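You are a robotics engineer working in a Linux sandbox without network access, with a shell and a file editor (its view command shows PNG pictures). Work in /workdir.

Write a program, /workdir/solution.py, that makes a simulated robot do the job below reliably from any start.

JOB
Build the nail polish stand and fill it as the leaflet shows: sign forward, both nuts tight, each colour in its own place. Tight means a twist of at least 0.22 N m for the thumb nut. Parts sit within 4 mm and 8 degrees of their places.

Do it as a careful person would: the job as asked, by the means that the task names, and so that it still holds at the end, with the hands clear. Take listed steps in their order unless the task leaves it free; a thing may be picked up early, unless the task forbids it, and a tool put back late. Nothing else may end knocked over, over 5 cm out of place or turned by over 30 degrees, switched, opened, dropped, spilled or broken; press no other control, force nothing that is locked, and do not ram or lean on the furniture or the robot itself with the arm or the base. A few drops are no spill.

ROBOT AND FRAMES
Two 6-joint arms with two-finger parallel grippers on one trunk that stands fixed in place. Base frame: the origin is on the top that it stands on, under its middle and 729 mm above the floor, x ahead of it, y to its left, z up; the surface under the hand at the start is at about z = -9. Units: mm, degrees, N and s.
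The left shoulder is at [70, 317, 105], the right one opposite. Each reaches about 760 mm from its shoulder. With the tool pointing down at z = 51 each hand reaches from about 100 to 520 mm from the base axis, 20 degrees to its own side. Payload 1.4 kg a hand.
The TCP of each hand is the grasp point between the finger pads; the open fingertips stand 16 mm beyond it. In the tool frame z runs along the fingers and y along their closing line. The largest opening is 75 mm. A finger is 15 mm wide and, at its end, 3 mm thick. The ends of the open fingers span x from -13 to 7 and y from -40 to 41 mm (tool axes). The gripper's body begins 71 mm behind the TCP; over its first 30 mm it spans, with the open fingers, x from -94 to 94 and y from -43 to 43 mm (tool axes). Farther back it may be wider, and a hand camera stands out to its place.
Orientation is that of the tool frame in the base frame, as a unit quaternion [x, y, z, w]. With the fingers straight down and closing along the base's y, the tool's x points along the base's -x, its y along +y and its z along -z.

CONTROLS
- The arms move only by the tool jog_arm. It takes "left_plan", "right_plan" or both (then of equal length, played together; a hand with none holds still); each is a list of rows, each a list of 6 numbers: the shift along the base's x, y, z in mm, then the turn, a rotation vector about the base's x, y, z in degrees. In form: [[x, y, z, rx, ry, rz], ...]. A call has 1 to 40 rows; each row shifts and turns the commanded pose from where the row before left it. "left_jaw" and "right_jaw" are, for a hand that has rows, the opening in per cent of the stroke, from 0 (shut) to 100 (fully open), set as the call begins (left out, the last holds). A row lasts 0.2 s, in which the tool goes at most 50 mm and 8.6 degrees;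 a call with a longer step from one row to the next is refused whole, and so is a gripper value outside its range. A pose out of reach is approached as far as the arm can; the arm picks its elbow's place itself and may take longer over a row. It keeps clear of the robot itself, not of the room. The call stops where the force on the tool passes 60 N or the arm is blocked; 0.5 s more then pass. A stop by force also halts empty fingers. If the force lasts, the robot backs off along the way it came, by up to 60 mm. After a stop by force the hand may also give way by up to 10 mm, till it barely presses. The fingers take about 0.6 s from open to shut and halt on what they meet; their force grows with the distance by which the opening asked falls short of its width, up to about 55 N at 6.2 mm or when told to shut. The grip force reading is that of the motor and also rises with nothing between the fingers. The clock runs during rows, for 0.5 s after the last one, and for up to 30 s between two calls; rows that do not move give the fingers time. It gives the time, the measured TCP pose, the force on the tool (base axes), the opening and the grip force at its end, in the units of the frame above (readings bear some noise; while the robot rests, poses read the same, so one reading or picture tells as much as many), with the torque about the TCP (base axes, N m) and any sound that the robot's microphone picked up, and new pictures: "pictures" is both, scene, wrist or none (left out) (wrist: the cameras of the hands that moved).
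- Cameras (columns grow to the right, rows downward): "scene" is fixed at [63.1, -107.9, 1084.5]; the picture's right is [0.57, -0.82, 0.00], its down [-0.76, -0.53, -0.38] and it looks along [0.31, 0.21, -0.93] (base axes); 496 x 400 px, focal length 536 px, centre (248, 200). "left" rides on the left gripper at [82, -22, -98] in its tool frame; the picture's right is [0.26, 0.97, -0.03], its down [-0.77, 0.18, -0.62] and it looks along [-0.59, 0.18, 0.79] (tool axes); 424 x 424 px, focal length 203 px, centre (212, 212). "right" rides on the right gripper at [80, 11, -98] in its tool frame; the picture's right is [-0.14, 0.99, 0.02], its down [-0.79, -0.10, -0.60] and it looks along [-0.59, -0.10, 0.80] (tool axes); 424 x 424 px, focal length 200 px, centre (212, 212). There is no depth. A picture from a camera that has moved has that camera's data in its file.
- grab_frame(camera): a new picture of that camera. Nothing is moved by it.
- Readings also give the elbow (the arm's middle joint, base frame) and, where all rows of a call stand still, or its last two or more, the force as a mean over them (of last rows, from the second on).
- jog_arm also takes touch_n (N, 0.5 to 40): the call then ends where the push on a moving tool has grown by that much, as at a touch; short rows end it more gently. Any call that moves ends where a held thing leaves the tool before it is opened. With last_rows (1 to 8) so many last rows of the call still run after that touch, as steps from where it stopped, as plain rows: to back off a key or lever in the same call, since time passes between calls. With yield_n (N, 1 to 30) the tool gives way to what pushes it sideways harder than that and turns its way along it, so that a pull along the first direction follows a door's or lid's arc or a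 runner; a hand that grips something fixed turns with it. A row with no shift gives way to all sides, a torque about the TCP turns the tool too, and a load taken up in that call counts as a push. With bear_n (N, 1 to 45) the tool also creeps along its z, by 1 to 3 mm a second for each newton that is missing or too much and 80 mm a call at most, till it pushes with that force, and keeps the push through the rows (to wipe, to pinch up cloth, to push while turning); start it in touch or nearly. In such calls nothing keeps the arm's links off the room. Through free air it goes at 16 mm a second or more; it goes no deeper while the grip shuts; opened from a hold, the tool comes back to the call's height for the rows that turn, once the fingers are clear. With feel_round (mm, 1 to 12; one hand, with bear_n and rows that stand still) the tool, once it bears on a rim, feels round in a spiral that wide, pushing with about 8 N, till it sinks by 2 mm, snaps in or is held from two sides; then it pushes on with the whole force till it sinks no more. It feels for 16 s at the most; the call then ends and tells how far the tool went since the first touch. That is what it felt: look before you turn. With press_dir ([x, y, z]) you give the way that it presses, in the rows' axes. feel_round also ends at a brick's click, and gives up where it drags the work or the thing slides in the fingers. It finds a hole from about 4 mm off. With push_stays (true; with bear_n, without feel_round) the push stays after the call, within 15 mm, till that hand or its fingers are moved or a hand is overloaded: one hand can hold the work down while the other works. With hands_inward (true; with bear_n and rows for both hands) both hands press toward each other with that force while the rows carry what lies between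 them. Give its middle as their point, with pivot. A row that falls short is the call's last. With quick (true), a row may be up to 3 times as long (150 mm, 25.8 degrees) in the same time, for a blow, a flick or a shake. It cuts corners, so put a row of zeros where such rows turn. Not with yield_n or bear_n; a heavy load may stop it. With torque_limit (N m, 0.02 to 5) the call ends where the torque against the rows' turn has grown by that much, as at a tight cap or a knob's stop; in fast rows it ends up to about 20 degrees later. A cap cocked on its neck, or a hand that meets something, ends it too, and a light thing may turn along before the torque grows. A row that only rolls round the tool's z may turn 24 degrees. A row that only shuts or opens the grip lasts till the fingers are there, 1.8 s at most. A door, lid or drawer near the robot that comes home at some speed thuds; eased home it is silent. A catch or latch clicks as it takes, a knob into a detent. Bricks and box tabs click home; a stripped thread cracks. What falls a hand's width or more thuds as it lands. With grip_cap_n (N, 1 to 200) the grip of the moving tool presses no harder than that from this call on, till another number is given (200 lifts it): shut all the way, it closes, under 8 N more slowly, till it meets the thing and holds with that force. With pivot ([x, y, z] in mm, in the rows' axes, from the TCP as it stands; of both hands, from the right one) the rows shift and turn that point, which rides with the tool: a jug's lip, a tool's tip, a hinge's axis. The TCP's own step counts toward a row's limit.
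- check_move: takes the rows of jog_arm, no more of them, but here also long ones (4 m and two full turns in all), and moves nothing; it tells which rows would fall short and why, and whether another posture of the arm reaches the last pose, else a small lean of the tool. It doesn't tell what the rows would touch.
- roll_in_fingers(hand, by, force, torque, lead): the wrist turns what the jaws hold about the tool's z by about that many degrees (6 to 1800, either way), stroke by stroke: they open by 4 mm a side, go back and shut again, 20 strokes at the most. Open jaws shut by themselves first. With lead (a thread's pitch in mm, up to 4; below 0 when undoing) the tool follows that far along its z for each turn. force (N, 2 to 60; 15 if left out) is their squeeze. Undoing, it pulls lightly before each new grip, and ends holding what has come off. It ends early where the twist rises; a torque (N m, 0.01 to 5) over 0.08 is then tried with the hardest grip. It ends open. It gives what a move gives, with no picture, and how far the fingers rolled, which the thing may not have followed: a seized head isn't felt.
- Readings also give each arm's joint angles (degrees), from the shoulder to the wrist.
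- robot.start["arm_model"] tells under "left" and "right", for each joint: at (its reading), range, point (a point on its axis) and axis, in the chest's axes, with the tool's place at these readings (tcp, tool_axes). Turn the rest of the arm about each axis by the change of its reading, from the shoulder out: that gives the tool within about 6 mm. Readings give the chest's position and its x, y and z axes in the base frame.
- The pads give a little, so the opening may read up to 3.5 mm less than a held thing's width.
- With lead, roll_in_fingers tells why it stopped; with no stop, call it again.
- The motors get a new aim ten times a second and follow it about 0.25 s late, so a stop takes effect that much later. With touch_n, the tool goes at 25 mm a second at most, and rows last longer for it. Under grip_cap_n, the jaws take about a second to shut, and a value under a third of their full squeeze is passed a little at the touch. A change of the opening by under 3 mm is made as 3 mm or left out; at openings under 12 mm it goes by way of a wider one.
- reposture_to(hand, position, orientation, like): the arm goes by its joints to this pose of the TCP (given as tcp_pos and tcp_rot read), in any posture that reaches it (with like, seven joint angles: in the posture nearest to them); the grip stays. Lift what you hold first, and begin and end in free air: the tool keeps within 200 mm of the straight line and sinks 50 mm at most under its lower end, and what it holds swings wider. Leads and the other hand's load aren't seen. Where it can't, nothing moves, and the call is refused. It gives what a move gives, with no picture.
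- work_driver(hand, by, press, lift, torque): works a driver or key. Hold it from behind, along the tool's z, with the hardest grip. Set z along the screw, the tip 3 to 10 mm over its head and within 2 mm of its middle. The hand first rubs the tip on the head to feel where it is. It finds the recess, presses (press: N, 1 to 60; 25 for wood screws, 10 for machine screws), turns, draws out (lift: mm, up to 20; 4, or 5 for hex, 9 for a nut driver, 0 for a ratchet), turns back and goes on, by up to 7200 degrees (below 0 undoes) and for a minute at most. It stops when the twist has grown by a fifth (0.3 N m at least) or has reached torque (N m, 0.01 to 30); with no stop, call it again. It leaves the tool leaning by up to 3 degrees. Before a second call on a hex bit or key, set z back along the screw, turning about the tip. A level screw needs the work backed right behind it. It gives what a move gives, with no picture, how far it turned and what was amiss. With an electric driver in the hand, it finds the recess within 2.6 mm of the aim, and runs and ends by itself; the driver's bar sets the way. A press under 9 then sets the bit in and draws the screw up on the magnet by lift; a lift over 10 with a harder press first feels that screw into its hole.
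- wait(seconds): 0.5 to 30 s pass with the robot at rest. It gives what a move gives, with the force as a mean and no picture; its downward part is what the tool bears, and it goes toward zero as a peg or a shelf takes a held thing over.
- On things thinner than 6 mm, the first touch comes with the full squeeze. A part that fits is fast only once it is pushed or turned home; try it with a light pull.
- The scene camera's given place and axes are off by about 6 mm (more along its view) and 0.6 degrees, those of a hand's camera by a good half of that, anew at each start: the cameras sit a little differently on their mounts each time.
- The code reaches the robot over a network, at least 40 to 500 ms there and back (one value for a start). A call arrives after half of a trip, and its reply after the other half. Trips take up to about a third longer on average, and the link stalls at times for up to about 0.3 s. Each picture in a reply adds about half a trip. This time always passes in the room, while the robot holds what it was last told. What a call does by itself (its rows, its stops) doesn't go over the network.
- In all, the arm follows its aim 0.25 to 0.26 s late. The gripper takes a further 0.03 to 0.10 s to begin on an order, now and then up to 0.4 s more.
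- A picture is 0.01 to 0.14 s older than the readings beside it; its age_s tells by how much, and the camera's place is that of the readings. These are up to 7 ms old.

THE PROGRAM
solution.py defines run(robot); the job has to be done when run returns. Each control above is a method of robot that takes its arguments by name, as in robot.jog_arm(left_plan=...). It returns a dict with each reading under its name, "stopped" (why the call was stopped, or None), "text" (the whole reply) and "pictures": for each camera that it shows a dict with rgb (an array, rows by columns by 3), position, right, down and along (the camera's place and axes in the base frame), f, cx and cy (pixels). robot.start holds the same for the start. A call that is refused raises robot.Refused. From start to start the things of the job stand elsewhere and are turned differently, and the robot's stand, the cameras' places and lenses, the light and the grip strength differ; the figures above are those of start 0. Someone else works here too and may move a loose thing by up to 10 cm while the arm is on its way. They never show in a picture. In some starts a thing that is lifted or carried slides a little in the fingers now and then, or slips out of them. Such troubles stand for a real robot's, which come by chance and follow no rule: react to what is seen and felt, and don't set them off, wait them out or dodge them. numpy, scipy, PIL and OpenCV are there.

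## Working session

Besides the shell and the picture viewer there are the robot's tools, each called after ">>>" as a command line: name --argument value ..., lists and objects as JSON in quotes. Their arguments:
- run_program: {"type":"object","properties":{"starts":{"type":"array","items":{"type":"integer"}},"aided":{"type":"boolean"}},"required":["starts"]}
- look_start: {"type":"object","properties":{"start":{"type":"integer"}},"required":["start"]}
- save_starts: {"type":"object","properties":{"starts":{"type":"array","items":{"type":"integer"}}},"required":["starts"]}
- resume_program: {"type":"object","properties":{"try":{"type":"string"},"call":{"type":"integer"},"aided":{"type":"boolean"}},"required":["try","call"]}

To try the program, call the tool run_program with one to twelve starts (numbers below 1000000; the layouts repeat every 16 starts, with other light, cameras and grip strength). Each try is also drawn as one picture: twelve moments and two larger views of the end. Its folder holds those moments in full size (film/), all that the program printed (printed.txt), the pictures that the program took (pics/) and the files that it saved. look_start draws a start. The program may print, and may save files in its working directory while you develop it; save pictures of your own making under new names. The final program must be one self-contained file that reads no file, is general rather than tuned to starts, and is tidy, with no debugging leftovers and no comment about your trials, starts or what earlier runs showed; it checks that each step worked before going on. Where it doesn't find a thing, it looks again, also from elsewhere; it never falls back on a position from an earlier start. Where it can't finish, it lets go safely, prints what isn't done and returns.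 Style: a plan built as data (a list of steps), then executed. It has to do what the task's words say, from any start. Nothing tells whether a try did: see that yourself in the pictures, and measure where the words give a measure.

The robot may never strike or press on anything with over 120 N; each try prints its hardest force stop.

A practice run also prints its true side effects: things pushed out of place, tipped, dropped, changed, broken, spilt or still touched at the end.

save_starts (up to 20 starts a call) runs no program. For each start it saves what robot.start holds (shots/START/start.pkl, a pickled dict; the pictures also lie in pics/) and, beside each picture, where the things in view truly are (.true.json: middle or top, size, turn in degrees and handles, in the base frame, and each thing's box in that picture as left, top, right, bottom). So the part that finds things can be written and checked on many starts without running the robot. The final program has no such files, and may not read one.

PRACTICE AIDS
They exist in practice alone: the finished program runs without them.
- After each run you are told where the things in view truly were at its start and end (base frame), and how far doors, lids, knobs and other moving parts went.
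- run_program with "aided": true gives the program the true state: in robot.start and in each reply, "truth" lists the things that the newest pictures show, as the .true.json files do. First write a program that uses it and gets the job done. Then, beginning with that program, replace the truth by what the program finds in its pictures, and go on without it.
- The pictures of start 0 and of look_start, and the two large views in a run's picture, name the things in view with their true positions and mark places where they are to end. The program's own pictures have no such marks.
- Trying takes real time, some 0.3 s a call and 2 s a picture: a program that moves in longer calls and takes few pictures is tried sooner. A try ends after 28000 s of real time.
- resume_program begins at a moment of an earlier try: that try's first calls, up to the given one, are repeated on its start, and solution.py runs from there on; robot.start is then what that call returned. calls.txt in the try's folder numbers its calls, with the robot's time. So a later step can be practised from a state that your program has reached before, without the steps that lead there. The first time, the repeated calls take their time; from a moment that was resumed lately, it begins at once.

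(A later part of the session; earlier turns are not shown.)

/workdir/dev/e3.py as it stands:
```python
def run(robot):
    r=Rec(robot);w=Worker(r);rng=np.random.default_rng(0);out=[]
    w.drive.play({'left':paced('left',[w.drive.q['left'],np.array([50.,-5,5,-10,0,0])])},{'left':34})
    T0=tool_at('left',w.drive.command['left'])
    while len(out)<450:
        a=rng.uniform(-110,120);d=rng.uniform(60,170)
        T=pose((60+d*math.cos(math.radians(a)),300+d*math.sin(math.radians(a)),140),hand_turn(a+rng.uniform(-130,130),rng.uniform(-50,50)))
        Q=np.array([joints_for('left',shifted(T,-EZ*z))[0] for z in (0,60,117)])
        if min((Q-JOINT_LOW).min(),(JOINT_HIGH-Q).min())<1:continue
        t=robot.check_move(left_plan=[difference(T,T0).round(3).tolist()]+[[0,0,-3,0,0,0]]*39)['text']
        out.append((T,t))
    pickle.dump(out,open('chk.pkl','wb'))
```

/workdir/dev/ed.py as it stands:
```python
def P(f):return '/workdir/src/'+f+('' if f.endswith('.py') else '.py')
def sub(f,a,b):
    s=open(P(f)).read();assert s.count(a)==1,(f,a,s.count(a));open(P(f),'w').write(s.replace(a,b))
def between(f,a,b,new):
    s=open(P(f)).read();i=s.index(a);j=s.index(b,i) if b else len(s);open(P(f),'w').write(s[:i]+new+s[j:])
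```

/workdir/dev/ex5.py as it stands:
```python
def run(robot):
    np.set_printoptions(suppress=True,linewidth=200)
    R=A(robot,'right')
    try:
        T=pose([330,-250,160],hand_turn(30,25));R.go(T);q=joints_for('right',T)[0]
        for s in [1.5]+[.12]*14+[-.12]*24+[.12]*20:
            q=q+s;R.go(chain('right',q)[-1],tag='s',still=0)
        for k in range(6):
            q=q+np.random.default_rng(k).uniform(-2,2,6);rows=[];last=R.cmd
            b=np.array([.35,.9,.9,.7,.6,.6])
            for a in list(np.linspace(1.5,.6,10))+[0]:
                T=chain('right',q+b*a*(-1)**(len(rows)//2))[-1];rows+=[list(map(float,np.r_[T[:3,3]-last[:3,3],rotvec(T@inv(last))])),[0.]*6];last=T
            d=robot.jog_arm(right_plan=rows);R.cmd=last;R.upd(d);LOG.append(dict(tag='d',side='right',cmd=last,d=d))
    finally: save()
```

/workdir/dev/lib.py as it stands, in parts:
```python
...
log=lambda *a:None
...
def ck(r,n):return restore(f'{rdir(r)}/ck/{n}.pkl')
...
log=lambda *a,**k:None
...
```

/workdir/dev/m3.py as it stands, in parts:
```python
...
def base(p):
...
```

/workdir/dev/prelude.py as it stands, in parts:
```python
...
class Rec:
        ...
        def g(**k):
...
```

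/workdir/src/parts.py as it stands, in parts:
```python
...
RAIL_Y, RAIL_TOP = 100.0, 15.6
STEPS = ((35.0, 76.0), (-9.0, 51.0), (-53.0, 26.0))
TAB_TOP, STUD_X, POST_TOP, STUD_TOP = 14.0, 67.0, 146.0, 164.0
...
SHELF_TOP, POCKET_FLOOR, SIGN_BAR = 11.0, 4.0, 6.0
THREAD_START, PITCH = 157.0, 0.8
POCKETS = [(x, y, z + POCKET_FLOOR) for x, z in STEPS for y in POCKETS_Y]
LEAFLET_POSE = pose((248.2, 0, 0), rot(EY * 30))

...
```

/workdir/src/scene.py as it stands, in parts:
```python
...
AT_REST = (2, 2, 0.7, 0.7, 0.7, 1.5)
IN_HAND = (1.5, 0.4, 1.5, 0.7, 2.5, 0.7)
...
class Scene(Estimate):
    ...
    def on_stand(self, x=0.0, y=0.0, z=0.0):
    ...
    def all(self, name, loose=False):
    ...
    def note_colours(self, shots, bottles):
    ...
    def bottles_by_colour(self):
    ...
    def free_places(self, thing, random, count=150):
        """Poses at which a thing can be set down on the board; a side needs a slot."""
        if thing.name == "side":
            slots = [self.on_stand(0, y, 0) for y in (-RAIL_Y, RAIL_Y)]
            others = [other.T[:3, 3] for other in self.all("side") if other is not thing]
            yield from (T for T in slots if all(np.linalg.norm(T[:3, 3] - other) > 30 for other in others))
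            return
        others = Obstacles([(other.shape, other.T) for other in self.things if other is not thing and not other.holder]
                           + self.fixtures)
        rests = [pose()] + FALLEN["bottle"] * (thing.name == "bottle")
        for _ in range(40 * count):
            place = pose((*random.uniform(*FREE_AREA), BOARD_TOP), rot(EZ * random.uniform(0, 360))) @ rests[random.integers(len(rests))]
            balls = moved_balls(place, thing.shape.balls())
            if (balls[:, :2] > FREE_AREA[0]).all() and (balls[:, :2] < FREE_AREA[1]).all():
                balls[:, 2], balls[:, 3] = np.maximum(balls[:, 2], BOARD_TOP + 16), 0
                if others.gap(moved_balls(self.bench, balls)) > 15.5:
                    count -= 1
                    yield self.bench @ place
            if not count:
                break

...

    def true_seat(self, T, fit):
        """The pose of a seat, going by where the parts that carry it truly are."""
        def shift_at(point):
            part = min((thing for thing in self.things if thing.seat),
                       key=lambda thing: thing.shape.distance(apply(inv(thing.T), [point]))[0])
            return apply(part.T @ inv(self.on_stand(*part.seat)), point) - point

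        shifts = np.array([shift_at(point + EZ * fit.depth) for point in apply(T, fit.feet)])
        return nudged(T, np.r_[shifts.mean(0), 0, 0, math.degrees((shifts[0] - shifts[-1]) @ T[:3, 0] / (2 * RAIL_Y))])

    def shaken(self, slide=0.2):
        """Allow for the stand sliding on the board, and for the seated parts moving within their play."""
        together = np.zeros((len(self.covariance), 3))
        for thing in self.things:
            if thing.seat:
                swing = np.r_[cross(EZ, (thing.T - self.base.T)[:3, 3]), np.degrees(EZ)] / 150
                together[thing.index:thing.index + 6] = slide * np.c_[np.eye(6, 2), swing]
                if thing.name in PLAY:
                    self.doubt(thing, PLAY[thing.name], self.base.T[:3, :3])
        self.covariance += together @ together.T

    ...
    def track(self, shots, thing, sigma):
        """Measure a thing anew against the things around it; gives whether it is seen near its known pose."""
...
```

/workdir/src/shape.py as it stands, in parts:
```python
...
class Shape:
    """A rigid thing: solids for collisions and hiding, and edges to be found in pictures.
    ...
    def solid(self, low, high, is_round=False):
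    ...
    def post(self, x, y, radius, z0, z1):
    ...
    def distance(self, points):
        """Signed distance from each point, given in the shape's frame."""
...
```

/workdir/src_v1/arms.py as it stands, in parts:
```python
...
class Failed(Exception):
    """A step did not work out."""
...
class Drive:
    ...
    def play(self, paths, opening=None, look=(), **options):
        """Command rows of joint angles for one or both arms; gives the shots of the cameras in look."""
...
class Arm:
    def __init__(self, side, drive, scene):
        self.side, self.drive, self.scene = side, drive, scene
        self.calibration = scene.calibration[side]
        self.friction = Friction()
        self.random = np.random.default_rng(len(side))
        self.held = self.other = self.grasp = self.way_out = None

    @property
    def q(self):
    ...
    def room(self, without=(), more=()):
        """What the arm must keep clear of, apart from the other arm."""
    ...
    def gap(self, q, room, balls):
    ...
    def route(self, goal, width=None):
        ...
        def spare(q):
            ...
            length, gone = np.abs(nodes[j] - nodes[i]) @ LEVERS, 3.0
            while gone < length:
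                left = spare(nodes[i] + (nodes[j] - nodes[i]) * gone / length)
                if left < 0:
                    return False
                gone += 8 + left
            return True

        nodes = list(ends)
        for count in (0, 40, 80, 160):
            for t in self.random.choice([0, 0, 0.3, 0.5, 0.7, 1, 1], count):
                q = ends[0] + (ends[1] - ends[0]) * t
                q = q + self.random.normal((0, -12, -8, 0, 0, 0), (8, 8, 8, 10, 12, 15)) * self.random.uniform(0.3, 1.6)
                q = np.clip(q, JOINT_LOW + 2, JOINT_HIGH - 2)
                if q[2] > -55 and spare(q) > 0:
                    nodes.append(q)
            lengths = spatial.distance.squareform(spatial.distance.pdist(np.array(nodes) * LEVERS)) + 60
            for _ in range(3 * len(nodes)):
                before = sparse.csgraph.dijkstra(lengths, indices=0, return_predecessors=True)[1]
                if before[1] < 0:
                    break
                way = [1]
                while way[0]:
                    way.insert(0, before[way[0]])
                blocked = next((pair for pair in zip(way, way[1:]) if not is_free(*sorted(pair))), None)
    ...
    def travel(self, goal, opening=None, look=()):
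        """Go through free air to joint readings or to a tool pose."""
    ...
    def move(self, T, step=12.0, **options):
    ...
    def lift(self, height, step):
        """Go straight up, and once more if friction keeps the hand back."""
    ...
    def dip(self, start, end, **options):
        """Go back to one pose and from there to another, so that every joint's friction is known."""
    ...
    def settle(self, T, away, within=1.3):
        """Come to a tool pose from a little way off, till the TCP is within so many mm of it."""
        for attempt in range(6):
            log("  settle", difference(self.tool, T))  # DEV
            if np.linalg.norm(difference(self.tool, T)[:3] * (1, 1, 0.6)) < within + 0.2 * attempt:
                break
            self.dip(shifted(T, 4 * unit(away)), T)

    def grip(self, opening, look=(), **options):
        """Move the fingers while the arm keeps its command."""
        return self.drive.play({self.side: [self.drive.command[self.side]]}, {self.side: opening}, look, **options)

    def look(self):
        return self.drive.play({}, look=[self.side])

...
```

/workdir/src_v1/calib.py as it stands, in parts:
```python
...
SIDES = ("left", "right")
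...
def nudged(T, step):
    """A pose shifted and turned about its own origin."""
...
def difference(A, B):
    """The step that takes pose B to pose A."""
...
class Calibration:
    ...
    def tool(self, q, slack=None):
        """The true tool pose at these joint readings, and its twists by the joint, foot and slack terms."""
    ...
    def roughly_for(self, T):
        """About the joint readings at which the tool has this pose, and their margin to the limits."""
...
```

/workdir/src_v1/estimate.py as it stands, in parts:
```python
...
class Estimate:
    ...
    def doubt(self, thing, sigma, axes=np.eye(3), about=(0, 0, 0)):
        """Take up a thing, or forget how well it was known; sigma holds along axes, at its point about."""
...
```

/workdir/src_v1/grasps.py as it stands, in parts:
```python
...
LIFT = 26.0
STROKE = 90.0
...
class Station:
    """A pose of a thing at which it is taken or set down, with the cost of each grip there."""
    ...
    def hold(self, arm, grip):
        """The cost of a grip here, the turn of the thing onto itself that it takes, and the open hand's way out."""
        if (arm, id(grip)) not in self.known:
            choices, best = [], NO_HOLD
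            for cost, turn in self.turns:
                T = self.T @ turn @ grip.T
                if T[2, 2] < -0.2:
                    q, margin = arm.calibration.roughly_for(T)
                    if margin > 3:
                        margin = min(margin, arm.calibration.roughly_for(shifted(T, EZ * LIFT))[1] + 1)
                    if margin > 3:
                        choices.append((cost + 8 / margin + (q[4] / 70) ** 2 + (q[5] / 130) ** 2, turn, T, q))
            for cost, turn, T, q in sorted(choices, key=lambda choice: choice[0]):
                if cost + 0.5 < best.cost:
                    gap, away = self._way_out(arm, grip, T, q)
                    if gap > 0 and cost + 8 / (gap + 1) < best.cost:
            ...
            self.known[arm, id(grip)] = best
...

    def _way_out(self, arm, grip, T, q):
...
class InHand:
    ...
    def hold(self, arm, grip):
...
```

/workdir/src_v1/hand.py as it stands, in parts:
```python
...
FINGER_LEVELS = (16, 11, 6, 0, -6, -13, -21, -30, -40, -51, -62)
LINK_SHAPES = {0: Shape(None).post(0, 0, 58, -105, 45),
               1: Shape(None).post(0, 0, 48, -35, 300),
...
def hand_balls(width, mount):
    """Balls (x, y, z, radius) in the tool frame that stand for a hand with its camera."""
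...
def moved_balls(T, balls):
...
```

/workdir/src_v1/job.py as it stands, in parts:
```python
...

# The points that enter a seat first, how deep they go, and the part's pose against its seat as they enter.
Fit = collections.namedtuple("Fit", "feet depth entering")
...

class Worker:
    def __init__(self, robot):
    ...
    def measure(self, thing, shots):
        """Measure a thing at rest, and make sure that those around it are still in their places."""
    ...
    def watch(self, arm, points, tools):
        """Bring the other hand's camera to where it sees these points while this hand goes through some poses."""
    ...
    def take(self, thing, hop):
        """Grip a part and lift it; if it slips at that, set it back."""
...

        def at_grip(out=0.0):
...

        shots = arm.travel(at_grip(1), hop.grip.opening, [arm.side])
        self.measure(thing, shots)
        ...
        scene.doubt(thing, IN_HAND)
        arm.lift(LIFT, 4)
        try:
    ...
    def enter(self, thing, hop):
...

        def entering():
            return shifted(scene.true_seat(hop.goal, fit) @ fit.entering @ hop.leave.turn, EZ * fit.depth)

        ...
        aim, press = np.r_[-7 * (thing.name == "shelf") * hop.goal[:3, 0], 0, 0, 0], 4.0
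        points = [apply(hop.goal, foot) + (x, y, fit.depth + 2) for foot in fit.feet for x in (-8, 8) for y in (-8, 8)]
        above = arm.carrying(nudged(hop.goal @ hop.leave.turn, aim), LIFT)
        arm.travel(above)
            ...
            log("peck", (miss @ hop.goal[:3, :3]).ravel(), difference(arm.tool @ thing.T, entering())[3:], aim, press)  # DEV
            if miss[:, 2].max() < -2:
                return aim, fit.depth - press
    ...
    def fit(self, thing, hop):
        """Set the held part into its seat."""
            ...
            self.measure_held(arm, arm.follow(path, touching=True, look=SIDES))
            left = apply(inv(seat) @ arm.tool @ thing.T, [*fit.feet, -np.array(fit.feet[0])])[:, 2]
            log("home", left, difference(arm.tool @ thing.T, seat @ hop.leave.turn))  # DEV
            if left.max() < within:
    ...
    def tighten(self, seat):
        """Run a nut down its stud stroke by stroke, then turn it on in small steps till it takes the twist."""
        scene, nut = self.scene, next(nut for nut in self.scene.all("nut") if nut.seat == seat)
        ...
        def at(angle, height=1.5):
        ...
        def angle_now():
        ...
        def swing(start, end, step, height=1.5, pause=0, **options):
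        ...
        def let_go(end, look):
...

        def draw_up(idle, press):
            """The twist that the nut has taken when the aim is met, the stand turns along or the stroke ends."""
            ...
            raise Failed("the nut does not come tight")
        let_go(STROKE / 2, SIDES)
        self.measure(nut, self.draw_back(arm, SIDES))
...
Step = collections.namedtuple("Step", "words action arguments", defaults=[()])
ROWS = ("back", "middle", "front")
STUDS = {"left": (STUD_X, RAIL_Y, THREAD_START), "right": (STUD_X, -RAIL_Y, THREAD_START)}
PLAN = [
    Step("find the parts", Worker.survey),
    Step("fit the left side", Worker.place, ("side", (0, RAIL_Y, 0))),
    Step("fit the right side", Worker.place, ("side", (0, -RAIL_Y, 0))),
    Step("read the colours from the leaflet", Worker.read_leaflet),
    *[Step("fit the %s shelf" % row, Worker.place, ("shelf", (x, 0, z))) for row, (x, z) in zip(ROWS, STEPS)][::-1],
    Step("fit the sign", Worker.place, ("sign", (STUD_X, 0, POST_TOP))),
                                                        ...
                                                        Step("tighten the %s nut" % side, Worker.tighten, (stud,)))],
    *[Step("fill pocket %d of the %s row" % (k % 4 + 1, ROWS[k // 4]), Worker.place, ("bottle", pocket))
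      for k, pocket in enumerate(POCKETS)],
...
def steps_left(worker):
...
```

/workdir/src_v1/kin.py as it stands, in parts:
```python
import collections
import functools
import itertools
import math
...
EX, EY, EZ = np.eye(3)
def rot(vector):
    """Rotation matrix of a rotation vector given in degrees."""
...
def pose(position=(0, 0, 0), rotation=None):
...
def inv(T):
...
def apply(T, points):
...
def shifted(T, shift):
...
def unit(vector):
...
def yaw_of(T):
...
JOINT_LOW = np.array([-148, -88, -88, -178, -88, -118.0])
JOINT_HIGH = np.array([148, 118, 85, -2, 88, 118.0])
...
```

```bash
cd /workdir/dev; python - <<'E'
from ed import *
sub('hand','Shape(None).post(0, 0, 58, -105, 45),','Shape(None).post(0, 0, 58, -105, 45).solid((-36, -106, -105), (36, 106, -47)),')
sub('parts','''LEAFLET_POSE =''','''SEATS = {"side": [(0, y, 0) for y in (RAIL_Y, -RAIL_Y)], "shelf": [(x, 0, z) for x, z in STEPS],
         "sign": [(STUD_X, 0, POST_TOP)], "nut": [(STUD_X, y, THREAD_START) for y in (RAIL_Y, -RAIL_Y)], "bottle": POCKETS}
LEAFLET_POSE =''')
sub('scene','slots = [self.on_stand(0, y, 0) for y in (-RAIL_Y, RAIL_Y)]','slots = [self.on_stand(*seat) for seat in SEATS["side"]]')
between('scene','    def true_seat','    def shaken','''    def true_seat(self, name, near, fit):
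        """The pose of the seat near a pose, going by where the parts that carry it truly are."""
        def shift_at(point):
            part = min((thing for thing in self.things if thing.seat),
                       key=lambda thing: thing.shape.distance(apply(inv(thing.T), [point]))[0])
            return apply(part.T @ inv(self.on_stand(*part.seat)), point) - point

        T = min((self.on_stand(*seat) for seat in SEATS[name]), key=lambda T: np.linalg.norm((T - near)[:3, 3]))
        shifts = np.array([shift_at(point + EZ * fit.depth) for point in apply(T, fit.feet)])
        return nudged(T, np.r_[shifts.mean(0), 0, 0, math.degrees((shifts[0] - shifts[-1]) @ T[:3, 0] / (2 * RAIL_Y))])

''')
s=open(P('job')).read().replace('true_seat(hop.goal, fit)','true_seat(thing.name, hop.goal, fit)');open(P('job'),'w').write(s)
between('job','# The points that enter','class Worker','''# The points that enter a seat first, how deep they go, the part's pose against its seat as they enter,
# and the half width and the height of the space to be watched there.
Fit = collections.namedtuple("Fit", "feet depth entering watched", defaults=[pose(), (8, 2)])
FITS = {"side": Fit(((-73, 0, 0),), RAIL_TOP, pose((5, 0, 3.8), rot(-3 * EY))),
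        "shelf": Fit(((0, -RAIL_Y, 0), (0, RAIL_Y, 0)), TAB_TOP),
        "sign": Fit(((0, -RAIL_Y, 0), (0, RAIL_Y, 0)), STUD_TOP - POST_TOP),
        "nut": Fit(((0, 0, 0),), STUD_TOP - THREAD_START, watched=(12, 2)),
        "bottle": Fit(((0, 0, 0),), SHELF_TOP - POCKET_FLOOR, watched=(13, 22))}
FULL_GRIP, BOTTLE_GRIP, RUNNING_GRIP = 200, 30, 16

# Twists in N m: at which a nut is felt to seat, the least that counts as tight with a margin, and the aim.
SEATING_TWIST, LEAST_TWIST, TIGHT_TWIST = 0.08, 0.28, 0.37


''')
sub('job','''        points = [apply(hop.goal, foot) + (x, y, fit.depth + 2) for foot in fit.feet for x in (-8, 8) for y in (-8, 8)]
''','''        half, high = fit.watched
        points = [apply(hop.goal, foot) + (x, y, fit.depth + z) for foot in fit.feet
                  for x, y, z in itertools.product((-half, half), (-half, half), {2, high})]
''')
sub('job','if miss[:, 2].max() < -2:','if miss[:, 2].max() < -2 and np.abs(miss[:, :2]).max() < 3.5:')
sub('job','''            left = apply(inv(seat) @ arm.tool @ thing.T, [*fit.feet, -np.array(fit.feet[0])])[:, 2]
''','''            left = apply(inv(seat) @ arm.tool @ thing.T, [*fit.feet, -np.array(fit.feet[0])])[:, 2]
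''')
between('job','        shots = arm.travel(at_grip(1)','        arm.lift(LIFT, 4)','''        arm.balked.append(at_grip())
        shots = arm.travel(at_grip(1), hop.grip.opening, [arm.side])
        self.measure(thing, shots)
        if thing.name == "bottle":
            named = scene.bottles_by_colour()
            scene.note_colours(shots, [thing])
            if named != scene.bottles_by_colour():
                raise Failed("the bottle shows another colour from close by")
        arm.settle(at_grip(0.9), hop.take.away, 2.5)
        arm.grasp, arm.way_out = hop.grip, hop.take.away
        self.measure(thing, arm.move(shifted(at_grip(), 3 * unit(hop.take.away)), 6, look=[arm.side]))
        arm.settle(at_grip(), hop.take.away)
        arm.grip(0, grip_cap_n=BOTTLE_GRIP if thing.name == "bottle" else FULL_GRIP)
        log("gripped", arm.width, self.drive.reply[arm.side + "_finger_force"], difference(arm.tool, at_grip()))  # DEV
        if abs(arm.width - hop.grip.width + 0.6) > 3:
            raise Failed("the fingers missed the " + thing.name)
        arm.balked.pop()
        origin, taken_at = thing.T @ hop.take.turn, arm.tool
        along_pads = difference(inv(taken_at) @ at_grip(), pose()) * (1, 0, 1, 0, 1, 0)
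        thing.T, thing.holder, arm.held = nudged(pose(), along_pads) @ inv(hop.grip.T), arm.side, thing
        scene.doubt(thing, IN_HAND)
''')
between('job','        def draw_up(idle, press):','        let_go(STROKE / 2, SIDES)','''        def twist_now():
            return self.drive.reply[arm.side + "_torque"][2] - np.median(idles)

        def draw_up(press):
            """Turn on while the nut resists; gives the twist that it has taken, and whether the stand turned along."""
            yaw, twists, slid = yaw_of(scene.base.T), [0], False
            for angle in np.arange(0, STROKE - 4, 4):
                swing(angle, angle + 4, 2, 1.5 - press, touching=True)
                twists.append(twist_now())
                if twists[-1] > 2 * SEATING_TWIST:
                    scene.shaken(3)
                    scene.track(self.drive.play({}, look=SIDES), nut, AT_REST)
                    slid = abs(yaw_of(scene.base.T) - yaw) > 1.2
                log("twist", angle, twists[-1], yaw_of(scene.base.T) - yaw, arm.width, self.drive.command[arm.side] - arm.q)  # DEV
                if slid or np.mean(twists[-2:]) > TIGHT_TWIST or angle > 6 and max(twists[-2:]) < SEATING_TWIST:
                    break
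            return np.convolve(twists, (0.5, 0.5)).max(), slid

        arm.travel(at(STROKE / 2, 20), grip.opening)
        self.watch(arm, apply(nut.T, [(x, y, 8) for x in (-14, 14) for y in (-14, 14)]), [at(a) for a in (0, STROKE / 2, STROKE)])
        self.measure(nut, arm.travel(at(STROKE / 2, 18), look=SIDES))
        arm.settle(at(STROKE / 2, 16), EZ, 2)
        arm.grasp, arm.way_out = grip, EZ * 20
        arm.move(at(STROKE / 2, 2.5), 5)
        idles, press = [0.07] * 3, 0
        for stroke in range(45):
            let_go(0, SIDES * (stroke % 4 == 0))
            nearly_down = nut.T[2, 3] - low[2, 3] < 1 or stroke > 22 or idles[-1] - np.median(idles) > SEATING_TWIST
            arm.grip(0, grip_cap_n=FULL_GRIP if nearly_down else RUNNING_GRIP)
            if abs(arm.width - grip.width) > 3.5:
                raise Failed("the fingers missed the nut")
            twist, slid = draw_up(press) if nearly_down else (0, False)
            if twist > (LEAST_TWIST if slid else TIGHT_TWIST):
                break
            press = min(press + 7 * slid, 21)
            if twist < 2 * SEATING_TWIST:
                with contextlib.suppress(Stopped):
                    swing(angle_now() + 2, STROKE, 7.5, 0 if stroke < 3 else 1, touching=True, grip_cap_n=RUNNING_GRIP)
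                idles.append(self.drive.reply[arm.side + "_torque"][2])
                log("idle", idles[-1], arm.width, self.drive.reply[arm.side + "_finger_force"])  # DEV
                nut.T = shifted(nut.T, -EZ * PITCH * STROKE / 360)
        else:
            raise Failed("the nut does not come tight")
''')
sub('job','"""Run a nut down its stud stroke by stroke, then turn it on in small steps till it takes the twist."""','"""Run a nut down its stud in a grip that slips once it seats, then draw it up in a firm one."""')
between('job','STUDS = {','    Step("read the colours','''PLAN = [
    Step("find the parts", Worker.survey),
    *[Step("fit the %s side" % side, Worker.place, ("side", seat)) for side, seat in zip(SIDES, SEATS["side"])],
''')
between('job','    *[Step("fit the %s shelf"','    *[Step("fill pocket','''    *[Step("fit the %s shelf" % row, Worker.place, ("shelf", seat)) for row, seat in zip(ROWS, SEATS["shelf"])][::-1],
    Step("fit the sign", Worker.place, ("sign", SEATS["sign"][0])),
    Step("check that the sign faces forward", Worker.check_sign),
    *[step for side, seat in zip(SIDES, SEATS["nut"])
      for step in (Step("put on the %s nut" % side, Worker.place, ("nut", seat)),
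                   Step("tighten the %s nut" % side, Worker.tighten, (seat,)))],
''')
sub('arms','''        self.held = self.other = self.grasp = self.way_out = None
''','''        self.held = self.other = self.grasp = self.way_out = None
        self.balked = []
''')
sub('arms','''            self.dip(shifted(T, 4 * unit(away)), T)
''','''            self.dip(shifted(T, 4 * unit(away)), T)
        if np.linalg.norm(difference(self.tool, T)[:3]) > within + 3.5:
            raise Failed("the %s hand does not get there" % self.side)

    def misgiving(self, T):
        """The extra cost of a grip like those that have not worked."""
        return sum(6 * math.exp(-np.sum((difference(T, other) / 28) ** 2)) for other in self.balked)
''')
sub('grasps','choices.append((cost + 8 / margin + (q[4] / 70) ** 2 + (q[5] / 130) ** 2, turn, T, q))','''cost += 8 / margin + (q[4] / 70) ** 2 + (q[5] / 130) ** 2 + arm.misgiving(T)
                        choices.append((cost, turn, T, q))''')
between('arms','        nodes = list(ends)\n','            lengths = spatial','''        def scattered(count):
            """Joint angles straight above both ends, then such as lie around those found so far."""
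            if count and len(nodes) == 2:
                for q, height in itertools.product(ends, (15, 32, 52, 75, 100)):
                    yield self.calibration.roughly_for(shifted(self.calibration.tool(q)[0], EZ * height))[0]
            for _ in range(count):
                a, b = (nodes[k] for k in self.random.integers(min(len(nodes), 30), size=2))
                spread = self.random.normal((0, -12, -8, 0, 0, 0), (8, 8, 8, 10, 12, 15)) * self.random.uniform(0.2, 1.4)
                yield a + (b - a) * max(0, self.random.uniform(-0.5, 0.5)) + spread

        nodes = list(ends)
        for count in (0, 40, 80, 160):
            for q in scattered(count):
                q = np.clip(q, JOINT_LOW + 2, JOINT_HIGH - 2)
                if q[2] > -55 and spare(q) > 0:
                    nodes.append(q)
''')
sub('kin','import collections\n','import collections\nimport contextlib\n')
E
grep -n -A12 'def roughly_for' ../src/calib.py; cat > r1.py <<'E'
from lib import *
import lib
class Stop(Exception):pass
class Fk:
    def jog_arm(s,**k):raise Stop(len(k.get('left_plan',k.get('right_plan'))))
lib.log=lambda *a,**k:print('  ',*a) if a[0]=='travel' else None
for r,n in (('027_96',539),('027_99',1035),('027_114',467),('027_114',630),('027_96',613)):
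    for seed in range(2):
        w=ck(r,n)[0];w.drive.robot=Fk();t0=time.process_time()
        for a in w.arms:a.balked=[];a.random=np.random.default_rng(seed)
        st=steps_left(w)[0]
        try:st.action(w,*st.arguments)
        except (Stop,Failed) as e:print(r,n,repr(e),'%.1f'%(time.process_time()-t0))
E
python r1.py
```

```text
97:    def roughly_for(self, T):
98-        """About the joint readings at which the tool has this pose, and their margin to the limits."""
99-        true, spare = joints_for(self.side, pose(ARM_FOOT[self.side]) @ inv(self.foot) @ T)
100-        q = true - self.joint[:6]
101-        return q, min(spare, (q - JOINT_LOW).min(), (JOINT_HIGH - q).min())
102-
103-    def readings_for(self, T):
104-        """The joint readings at which the tool truly has this pose."""
105-        q = self.roughly_for(T)[0]
106-        return q + self.joint[:6] - self._terms(q)[0] @ self.joint - self.slack * SLACK_KEPT
107-
108-    def torques(self, q, point, force):
109-        """The joint torques (N mm) that make the tool push with a force at a point."""
   travel left [-30.64 -28.67  26.05 -29.77  27.26  34.6 ] 5
027_96 539 Stop(31) 2.8
   travel left [-30.64 -28.67  26.05 -29.77  27.26  34.6 ] 4
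027_96 539 Stop(31) 0.7
   travel left [-57.77  -9.    21.4  -12.35   3.41 -76.02] 4
027_99 1035 Stop(35) 2.2
   travel left [-57.77  -9.    21.4  -12.35   3.41 -76.02] 4
027_99 1035 Stop(35) 0.5
   travel left [-17.88 -32.97  33.11 -47.65  11.86  15.13] 4
027_114 467 Stop(40) 0.8
   travel left [-17.88 -32.97  33.11 -47.65  11.86  15.13] 6
027_114 467 Stop(28) 5.1
   travel left [-29.3  -17.84  25.32 -20.39   5.63  31.6 ] 4
027_114 630 Stop(24) 1.0
   travel left [-29.3  -17.84  25.32 -20.39   5.63  31.6 ] 4
027_114 630 Stop(22) 0.8
   travel left [ 27.79 -15.82  40.15  -7.01  14.75 -31.87] 4
027_96 613 Stop(21) 0.7
   travel left [ 27.79 -15.82  40.15  -7.01  14.75 -31.87] 3
027_96 613 Stop(18) 0.7
```

```bash
cd /workdir/dev; (python d3.py 96 97 98 99 100 101 102 103 > /tmp/a & python d3.py 104 105 106 107 108 109 110 111 >/tmp/b; wait; cat /tmp/a /tmp/b); python - <<'E'
from lib import *
for n in (96,108,109,110,111):
    w,=ck('000_0',n);E=w.scene
    print(n,E.base.T[:2,3].round(),round(yaw_of(E.base.T)),[(t.name[:2],*t.T[:2,3].round().astype(int).tolist(),round(yaw_of(t.T))) for t in E.things if t.name in('shelf','sign')])
E
```

```text
96 siL7>L5 siL5 shL4 shL4 shL5 siR9 nuL3(6.1l25,-300) nuL3(6.7l25,-337) L3 L3 L2 L3 L2 L2 L2 L2 L3 L2 L2 L8 t10
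97 siR4>L3 siR5 shR3 shR4 shR4 siR3>R4 nuL4(10.6l35,-337) nuR4(8.8r35,-270) L3 L2 L2 L2 L3 L2 L2 L2 L2 L2 L2 L2 t7
98 siR5>L3 siR4 shR3 shR4 shR4 siR3>R4 nuL4(6.8l25,-315) nuL5(7.4l25,-352) L3 L3 L2 L2 L2 L2 L2 L2 L2 L2 L2 L2 t7
99 siL7 siR4 shR4 shR4 shR5 siR5 nuL3(10.6l35,-337) nuL4(7.3r35,-270) L3 L2 L3 L2 L2 L2 L2 L4 L2 L2 L2 R2 t8
100 siR4>L3 siR4 shR3 shR4 shR4 siR4 nuL4(11.5l35,-345) nuR3(11.2r35,-277) L2 L2 L5 L2 L2 L2 L2 L2 L2 L2 L2 L2 t6
101 siR3>L3 siR4 shR3 shR3 shR4 siR3>R3 nuL4(7.7l35,-345) nuR4(11.2r35,-270) L2 L2 L2 L2 L2 L2 L2 L5 L2 L2 L2 L2 t6
102 siL8 siL7 shR3 shR4 shR6 siR3>L4 nuL4(9.4l35,-330) nuR4(7.3l25,-352) L2 L4 L3 L3 L2 L3 L2 L2 L2 L2 L2 L2 t8
103 siR4>L3 siR5 shR3 shR4 shR5 siR3>R4 nuL4(7.8l35,-337) nuR4(7.3l25,0) L2 L3 L2 L2 L2 L2 L2 L2 L2 L2 L2 L2 t8
104 siR4>L3 siR6 shR5 shR4 siR3>R4 nuL3(8.1l35,-337) nuL4(7.4l25,-352) L3 L3 L2 L4 L2 L2 L2 L2 L2 L2 L2 L2 t7
105 siL7>L3 siL7 shL4 shR4 shL5 siR3>L7 nuL4(6.7l25,-307) nuL4(7.2l25,-345) L6 L2 L2 L2 L2 L2 L2 L2 L2 L2 L2 t7
106 siR5>L3 siR4 shR3 shR4 shR7 siR5 nuL3(10.3l35,-337) nuR4(11.2r35,-270) L7 L2 L2 L2 L2 L2 L2 L2 L2 L2 t10
107 siR3>L3 siR5 shR3 shR4 shR5 siR3>R4 nuL4(5.8l25,-330) nuR5(5.6r35,-270) L2 L2 L2 L2 L2 L2 L2 L2 L1 L2 L2 L2 t6
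108 siR4>L3 siR4 shR3 shR4 shR9 siR3>R5 nuL4(9.0l35,-337) nuR4(4.7l30,-352) L3 L2 L2 L3 L2 L2 L2 L2 L2 L2 L2 L2 t13
109 siL7>L5 siL7 shL4 shL4 sh:NONE siR4>L7 nuL4(3.8l30,-300) nuL5(4.7l25,-337) L3 L2 L3 L2 L2 L2 L2 L2 L3 L2 L2 t22
110 siL7>L5 siL7 shL4 shL4 shL8 si:NONE nuL4(3.8l30,-300) nuL4(5.5l25,-345) L3 L3 L3 L2 L2 L2 L2 L3 L3 L2 L2 L2 t23
111 siR3>L3 siR4 shR3 shR4 shR9 siR4 nuL4(7.3l25,-330) nuR4(11.3r35,-270) L2 L2 L2 L3 L2 L2 L2 L2 L2 L2 L2 L2 t17
96 [246. 242.] 12 [('si', 542, -134, 1), ('sh', 470, -147, 8), ('sh', 379, -166, 4), ('sh', 298, -199, 8)]
108 [321. 137.] -2 [('si', 498, -295, 174), ('sh', 449, -287, -3), ('sh', 296, -289, 5), ('sh', 376, -308, 7)]
109 [252. 240.] 14 [('si', 556, -153, 180), ('sh', 417, -170, 14), ('sh', 342, -195, 14), ('sh', 478, -171, 11)]
110 [262. 246.] 12 [('si', 545, -149, 11), ('sh', 486, -154, 12), ('sh', 353, -194, 20), ('sh', 410, -152, 17)]
111 [306. 129.] -10 [('si', 408, -343, -13), ('sh', 361, -325, -10), ('sh', 298, -291, -8), ('sh', 222, -271, -11)]
```

```bash
cd /workdir/dev; cat > d7.py <<'E'
from lib import *
def upto(n,name,count):
    w,=ck('000_0',n);E=w.scene
    for st in PLAN:
        if st.action is Worker.place:
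            nm,seat=st.arguments;t=min(E.all(nm,True),key=lambda t:t.T[0,3])
            if nm==name:
                count-=1
                if not count:return w,t,seat
            t.T=E.on_stand(*seat);t.seat=seat
def gname(g):return '%d/%d/%d'%(g.T[1,3],round(yaw_of(g.T@pose(rotation=rot(EZ*90)))),round(math.degrees(math.atan2(g.T[2,0],-g.T[2,2]))))
if __name__=='__main__':
  for n,name,k in ((110,'sign',1),(96,'sign',1),(109,'shelf',3),(108,'shelf',3)):
    w,t,seat=upto(n,name,k);room=w.arms[0].room([t]);print(n,name,w.arms[0].calibration.joint[:6].round(1))
    for lab,S in (('start',Station(t,t.T,room)),('end',Station(t,w.scene.on_stand(*seat),room,(0,-4,-8,-11) if name=='sign' else (0,)))):
        for a in w.arms:
            o=sorted((g.cost+S.hold(a,g).cost,gname(g)) for g in S.grips);o=[x for x in o if x[0]<99]
            print(' ',lab,a.side,len(o),' '.join('%s:%.0f'%(b,c) for c,b in o[:14]))
E
python d7.py
```

```text
110 sign [ 0.3 -0.   0.3 -2.9  1.4  1.2]
  start left 0 
  start right 0 
  end left 10 -50/0/-40:6 -50/0/-35:6 -25/0/-35:8 -25/0/-40:8 -25/0/-45:8 -50/0/-25:8 -50/0/-30:8 -25/180/35:9 -50/180/25:10 -50/0/-45:11
  end right 2 -50/180/-60:6 -25/180/-60:9
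96 sign [ 0.5  0.5  0.3  0.1 -3.3  0.8]
  start left 0 
  start right 39 0/180/-45:3 0/180/-40:3 0/180/-50:3 0/0/25:3 0/0/30:3 0/0/20:3 0/0/35:3 0/0/40:3 25/180/-45:4 -25/180/-40:4 -25/180/-45:4 -25/180/-50:4 25/180/-40:4 25/0/25:4
  end left 24 -50/0/-40:4 -50/0/-45:4 -50/0/-35:4 -25/0/-35:5 -25/0/-40:5 -25/0/-45:5 -50/0/-50:5 -50/0/-30:5 -50/0/-25:5 -25/0/-50:6 -50/180/25:7 0/0/-30:7 -25/0/-20:7 0/0/-35:7
  end right 4 -50/180/-60:4 -25/180/-60:5 -50/180/-55:6 0/180/-60:8
109 shelf [-0.1 -0.4 -0.3 -3.   0.  -2.4]
  start left 8 -45/180/-40:6 -95/180/-40:6 -95/180/-35:6 -45/180/-40:7 -95/180/-30:7 -95/180/-35:7 -95/180/-40:7 -95/180/-30:8
  start right 165 0/0/0:3 0/180/-5:3 0/180/-10:3 0/180/-15:3 0/180/5:3 0/180/-20:3 0/180/-25:3 0/180/10:3 0/180/-30:3 0/180/15:3 0/180/-35:3 0/180/-40:4 -20/0/0:4 0/180/20:4
  end left 92 0/180/-15:2 0/180/-20:2 0/180/-25:2 0/180/-10:2 0/180/-30:3 0/180/-35:3 -20/180/-15:3 0/180/-40:3 -20/180/-20:3 -20/180/-10:3 -20/180/-25:3 -20/180/-5:3 30/180/-25:3 0/180/-45:3
  end right 4 0/180/-50:3 0/180/-55:3 0/180/-55:5 0/180/-50:5
108 shelf [ 0.6 -0.1 -0.3 -2.3  0.1  1.9]
  start left 0 
  start right 61 0/180/-15:5 0/180/-10:5 0/180/-20:5 0/180/5:5 0/0/0:5 0/180/-5:5 -45/180/-15:6 -45/180/-10:6 -45/180/-5:6 -70/180/-15:6 -70/180/-20:6 -45/180/-20:6 -95/180/-15:6 -95/180/-10:7
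  end left 94 0/180/-15:2 0/180/-20:2 0/180/-25:2 0/180/-30:2 0/180/-10:2 0/180/-35:3 -20/180/-15:3 0/180/-40:3 -20/180/-20:3 -20/180/-10:3 0/180/-45:3 -20/180/-25:3 -20/180/-30:3 30/180/-25:3
  end right 18 0/180/-40:2 0/180/-35:2 0/180/-45:2 0/180/-50:3 -20/180/-30:3 -20/180/-35:3 0/180/-55:3 -20/180/-40:4 0/180/-40:4 0/180/-35:4 0/180/-45:4 0/180/-50:4 0/180/-55:5 -45/180/-25:5
```

```bash
cd /workdir/dev; python - <<'E'
from d7 import *
for n in range(96,112):
    w,=ck('000_0',n);E=w.scene
    print(n,' '.join('%s(%d,%d,%.1f|%.1f)'%(t.name[:2],*(inv(E.bench)@t.T)[:3,3],np.degrees(np.arccos(min(1,t.T[2,2])))) for t in E.things if t.name in('shelf','sign','nut')))
w,t,seat=upto(110,'sign',1);a=w.arms[1];S=Station(t,t.T,a.room([t]))
for g in S.grips[:22:3]:
    T=t.T@g.T;q,m=a.calibration.roughly_for(T);b=moved_balls(T,hand_balls(g.opening,a.calibration.mount))
    print(gname(g),round(m),S.room.gap(b),S.itself.gap(b),a.gap(q,S.room,b[-1:]),S._way_out(a,g,T,q))
E
```

```text
96 si(213,-427,-6.8|0.3) sh(140,-426,-6.7|0.1) sh(47,-426,-6.2|0.2) sh(-37,-442,-5.6|0.2) nu(49,-242,-16.0|0.7) nu(13,-228,-16.1|0.3)
97 si(201,-418,-5.7|0.4) sh(125,-447,-5.8|0.1) sh(50,-431,-5.9|0.2) sh(-14,-437,-5.8|0.5) nu(88,-172,-16.2|0.3) nu(154,-139,-16.6|0.3)
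98 si(193,-420,-6.4|0.2) sh(59,-438,-6.2|0.2) sh(117,-454,-6.5|0.0) sh(-31,-449,-5.9|0.3) nu(195,-252,-17.1|0.4) nu(201,-139,-16.7|1.3)
99 si(204,-423,-7.0|0.1) sh(141,-444,-7.6|0.7) sh(61,-453,-7.3|0.5) sh(-5,-427,-7.0|0.5) nu(21,-243,-16.7|0.7) nu(68,-208,-16.9|0.4)
100 si(194,-460,-5.9|0.1) sh(134,-426,-6.2|0.4) sh(58,-437,-6.0|0.2) sh(-15,-437,-5.6|0.1) nu(114,-164,-16.7|0.8) nu(19,-165,-15.9|0.4)
101 si(214,-415,-6.1|0.2) sh(138,-430,-6.3|0.2) sh(68,-443,-6.0|0.3) sh(-12,-421,-5.5|0.2) nu(176,-194,-17.1|0.6) nu(40,-171,-16.1|0.9)
102 si(190,-465,-5.9|0.2) sh(59,-437,-5.9|0.2) sh(134,-452,-6.0|0.3) sh(-16,-452,-5.9|0.1) nu(200,-249,-16.8|0.5) nu(128,-140,-16.0|1.1)
103 si(201,-420,-6.4|0.2) sh(134,-448,-6.9|0.4) sh(-21,-450,-6.3|0.0) sh(56,-456,-6.5|0.1) nu(11,-168,-16.2|0.6) nu(179,-150,-17.1|0.3)
104 si(189,-448,-5.7|0.3) sh(58,-438,-5.7|0.2) sh(116,-456,-6.1|0.1) nu(143,-265,-16.4|0.2) nu(90,-204,-16.0|0.8)
105 si(206,-441,-6.0|0.0) sh(50,-443,-6.3|0.5) sh(121,-434,-6.4|0.1) sh(-26,-440,-5.9|0.1) nu(107,-196,-16.4|0.9) nu(165,-260,-16.7|0.5)
106 si(172,-451,-5.9|0.2) sh(118,-455,-6.1|0.3) sh(48,-438,-6.1|0.3) sh(-15,-437,-5.7|0.2) nu(24,-268,-16.1|0.5) nu(161,-235,-17.2|0.3)
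107 si(188,-447,-5.7|0.3) sh(129,-429,-6.2|0.3) sh(58,-437,-5.9|0.1) sh(-5,-435,-5.6|0.2) nu(190,-201,-17.1|0.5) nu(172,-121,-16.9|0.3)
108 si(190,-426,-6.3|0.1) sh(142,-419,-6.3|0.3) sh(-10,-426,-5.7|0.2) sh(69,-443,-6.2|0.1) nu(55,-158,-15.8|0.1) nu(133,-205,-16.2|0.2)
109 si(199,-455,-6.7|0.1) sh(59,-437,-7.1|0.6) sh(-18,-444,-7.1|0.0) sh(119,-453,-7.4|0.2) nu(161,-298,-17.1|0.7) nu(144,-149,-16.5|0.9)
110 si(191,-446,-6.3|0.1) sh(133,-437,-6.3|0.3) sh(-5,-449,-5.9|0.2) sh(59,-420,-6.2|0.3) nu(148,-134,-16.4|1.8) nu(170,-262,-16.7|1.4)
111 si(182,-447,-6.0|0.2) sh(133,-437,-5.9|0.2) sh(65,-415,-5.5|0.1) sh(-12,-408,-5.3|0.4) nu(213,-160,-16.7|0.5) nu(9,-179,-15.8|0.9)
0/0/45 -16 15.074214358254544 1.8800901217344936 40.0 (0, None)
0/0/30 -14 22.1507236813201 7.331012316041947 -0.19177250173906657 (0, None)
0/0/15 -13 21.994227975941243 7.2046741646821175 -3.1726187172871008 (0, None)
0/0/0 -14 22.996910829692453 8.062257748298492 6.8280897596348495 (0, None)
0/0/-15 -17 21.74037094246719 6.990886111211031 40.0 (0, None)
0/0/-30 -26 21.645220344290202 6.91738014269201 40.0 (0, None)
0/0/-45 -39 22.73303259857792 7.834604361716826 40.0 (0, None)
0/0/-60 -58 -5.536115724650703 -0.22243913655337266 40.0 (0, None)
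```

```bash
cd /workdir/dev; python - <<'E'
from d7 import *
w,t,seat=upto(110,'sign',1);a=w.arms[1];S=Station(t,t.T,a.room([t]))
print(t.T.round(2),a.calibration.joint[:6],a.calibration.foot[:3,3])
for g in S.grips[:44:4]:
    T=t.T@g.T;q,m=a.calibration.roughly_for(T);b=moved_balls(T,hand_balls(g.opening,a.calibration.mount))
    print(gname(g),q.round(),round(m),'%.1f %.1f'%(S.room.gap(b),S.itself.gap(b)),S._way_out(a,g,T,q))
E
```

```text
[[   0.98   -0.2    -0.    544.68]
 [   0.2     0.98   -0.   -149.43]
 [   0.      0.      1.     13.24]
 [   0.      0.      0.      1.  ]] [ 0.61 -0.19 -0.13 -6.46  1.21 -0.15] [  54.56 -300.71  106.28]
0/0/45 [ -0.  80. -75.  14.  43. -75.] -16 15.1 1.9 (0, None)
0/0/25 [  4.  74. -75.  11.  24. -82.] -13 22.0 7.2 (0, None)
0/0/5 [ 10.  71. -75.  12.   4. -89.] -14 22.5 7.7 (0, None)
0/0/-15 [ 16.  70. -75.  14. -16. -96.] -17 21.7 7.0 (0, None)
0/0/-35 [  23.   71.  -75.   19.  -35. -104.] -30 21.9 7.1 (0, None)
0/0/-55 [  28.   76.  -75.   29.  -52. -118.] -51 5.9 3.7 (0, None)
0/180/35 [ 30.  77. -75.  18. -34.  67.] -42 22.5 7.6 (0, None)
0/180/15 [ 26.  73. -75.  13. -15.  75.] -27 22.0 7.2 (0, None)
0/180/-5 [ 20.  70. -75.  11.   4.  81.] -17 22.4 7.6 (0, None)
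0/180/-25 [ 13.  70. -75.  11.  24.  88.] -13 21.5 6.8 (0, None)
0/180/-45 [  7.  72. -75.  14.  44.  96.] -16 22.7 7.8 (0, None)
```

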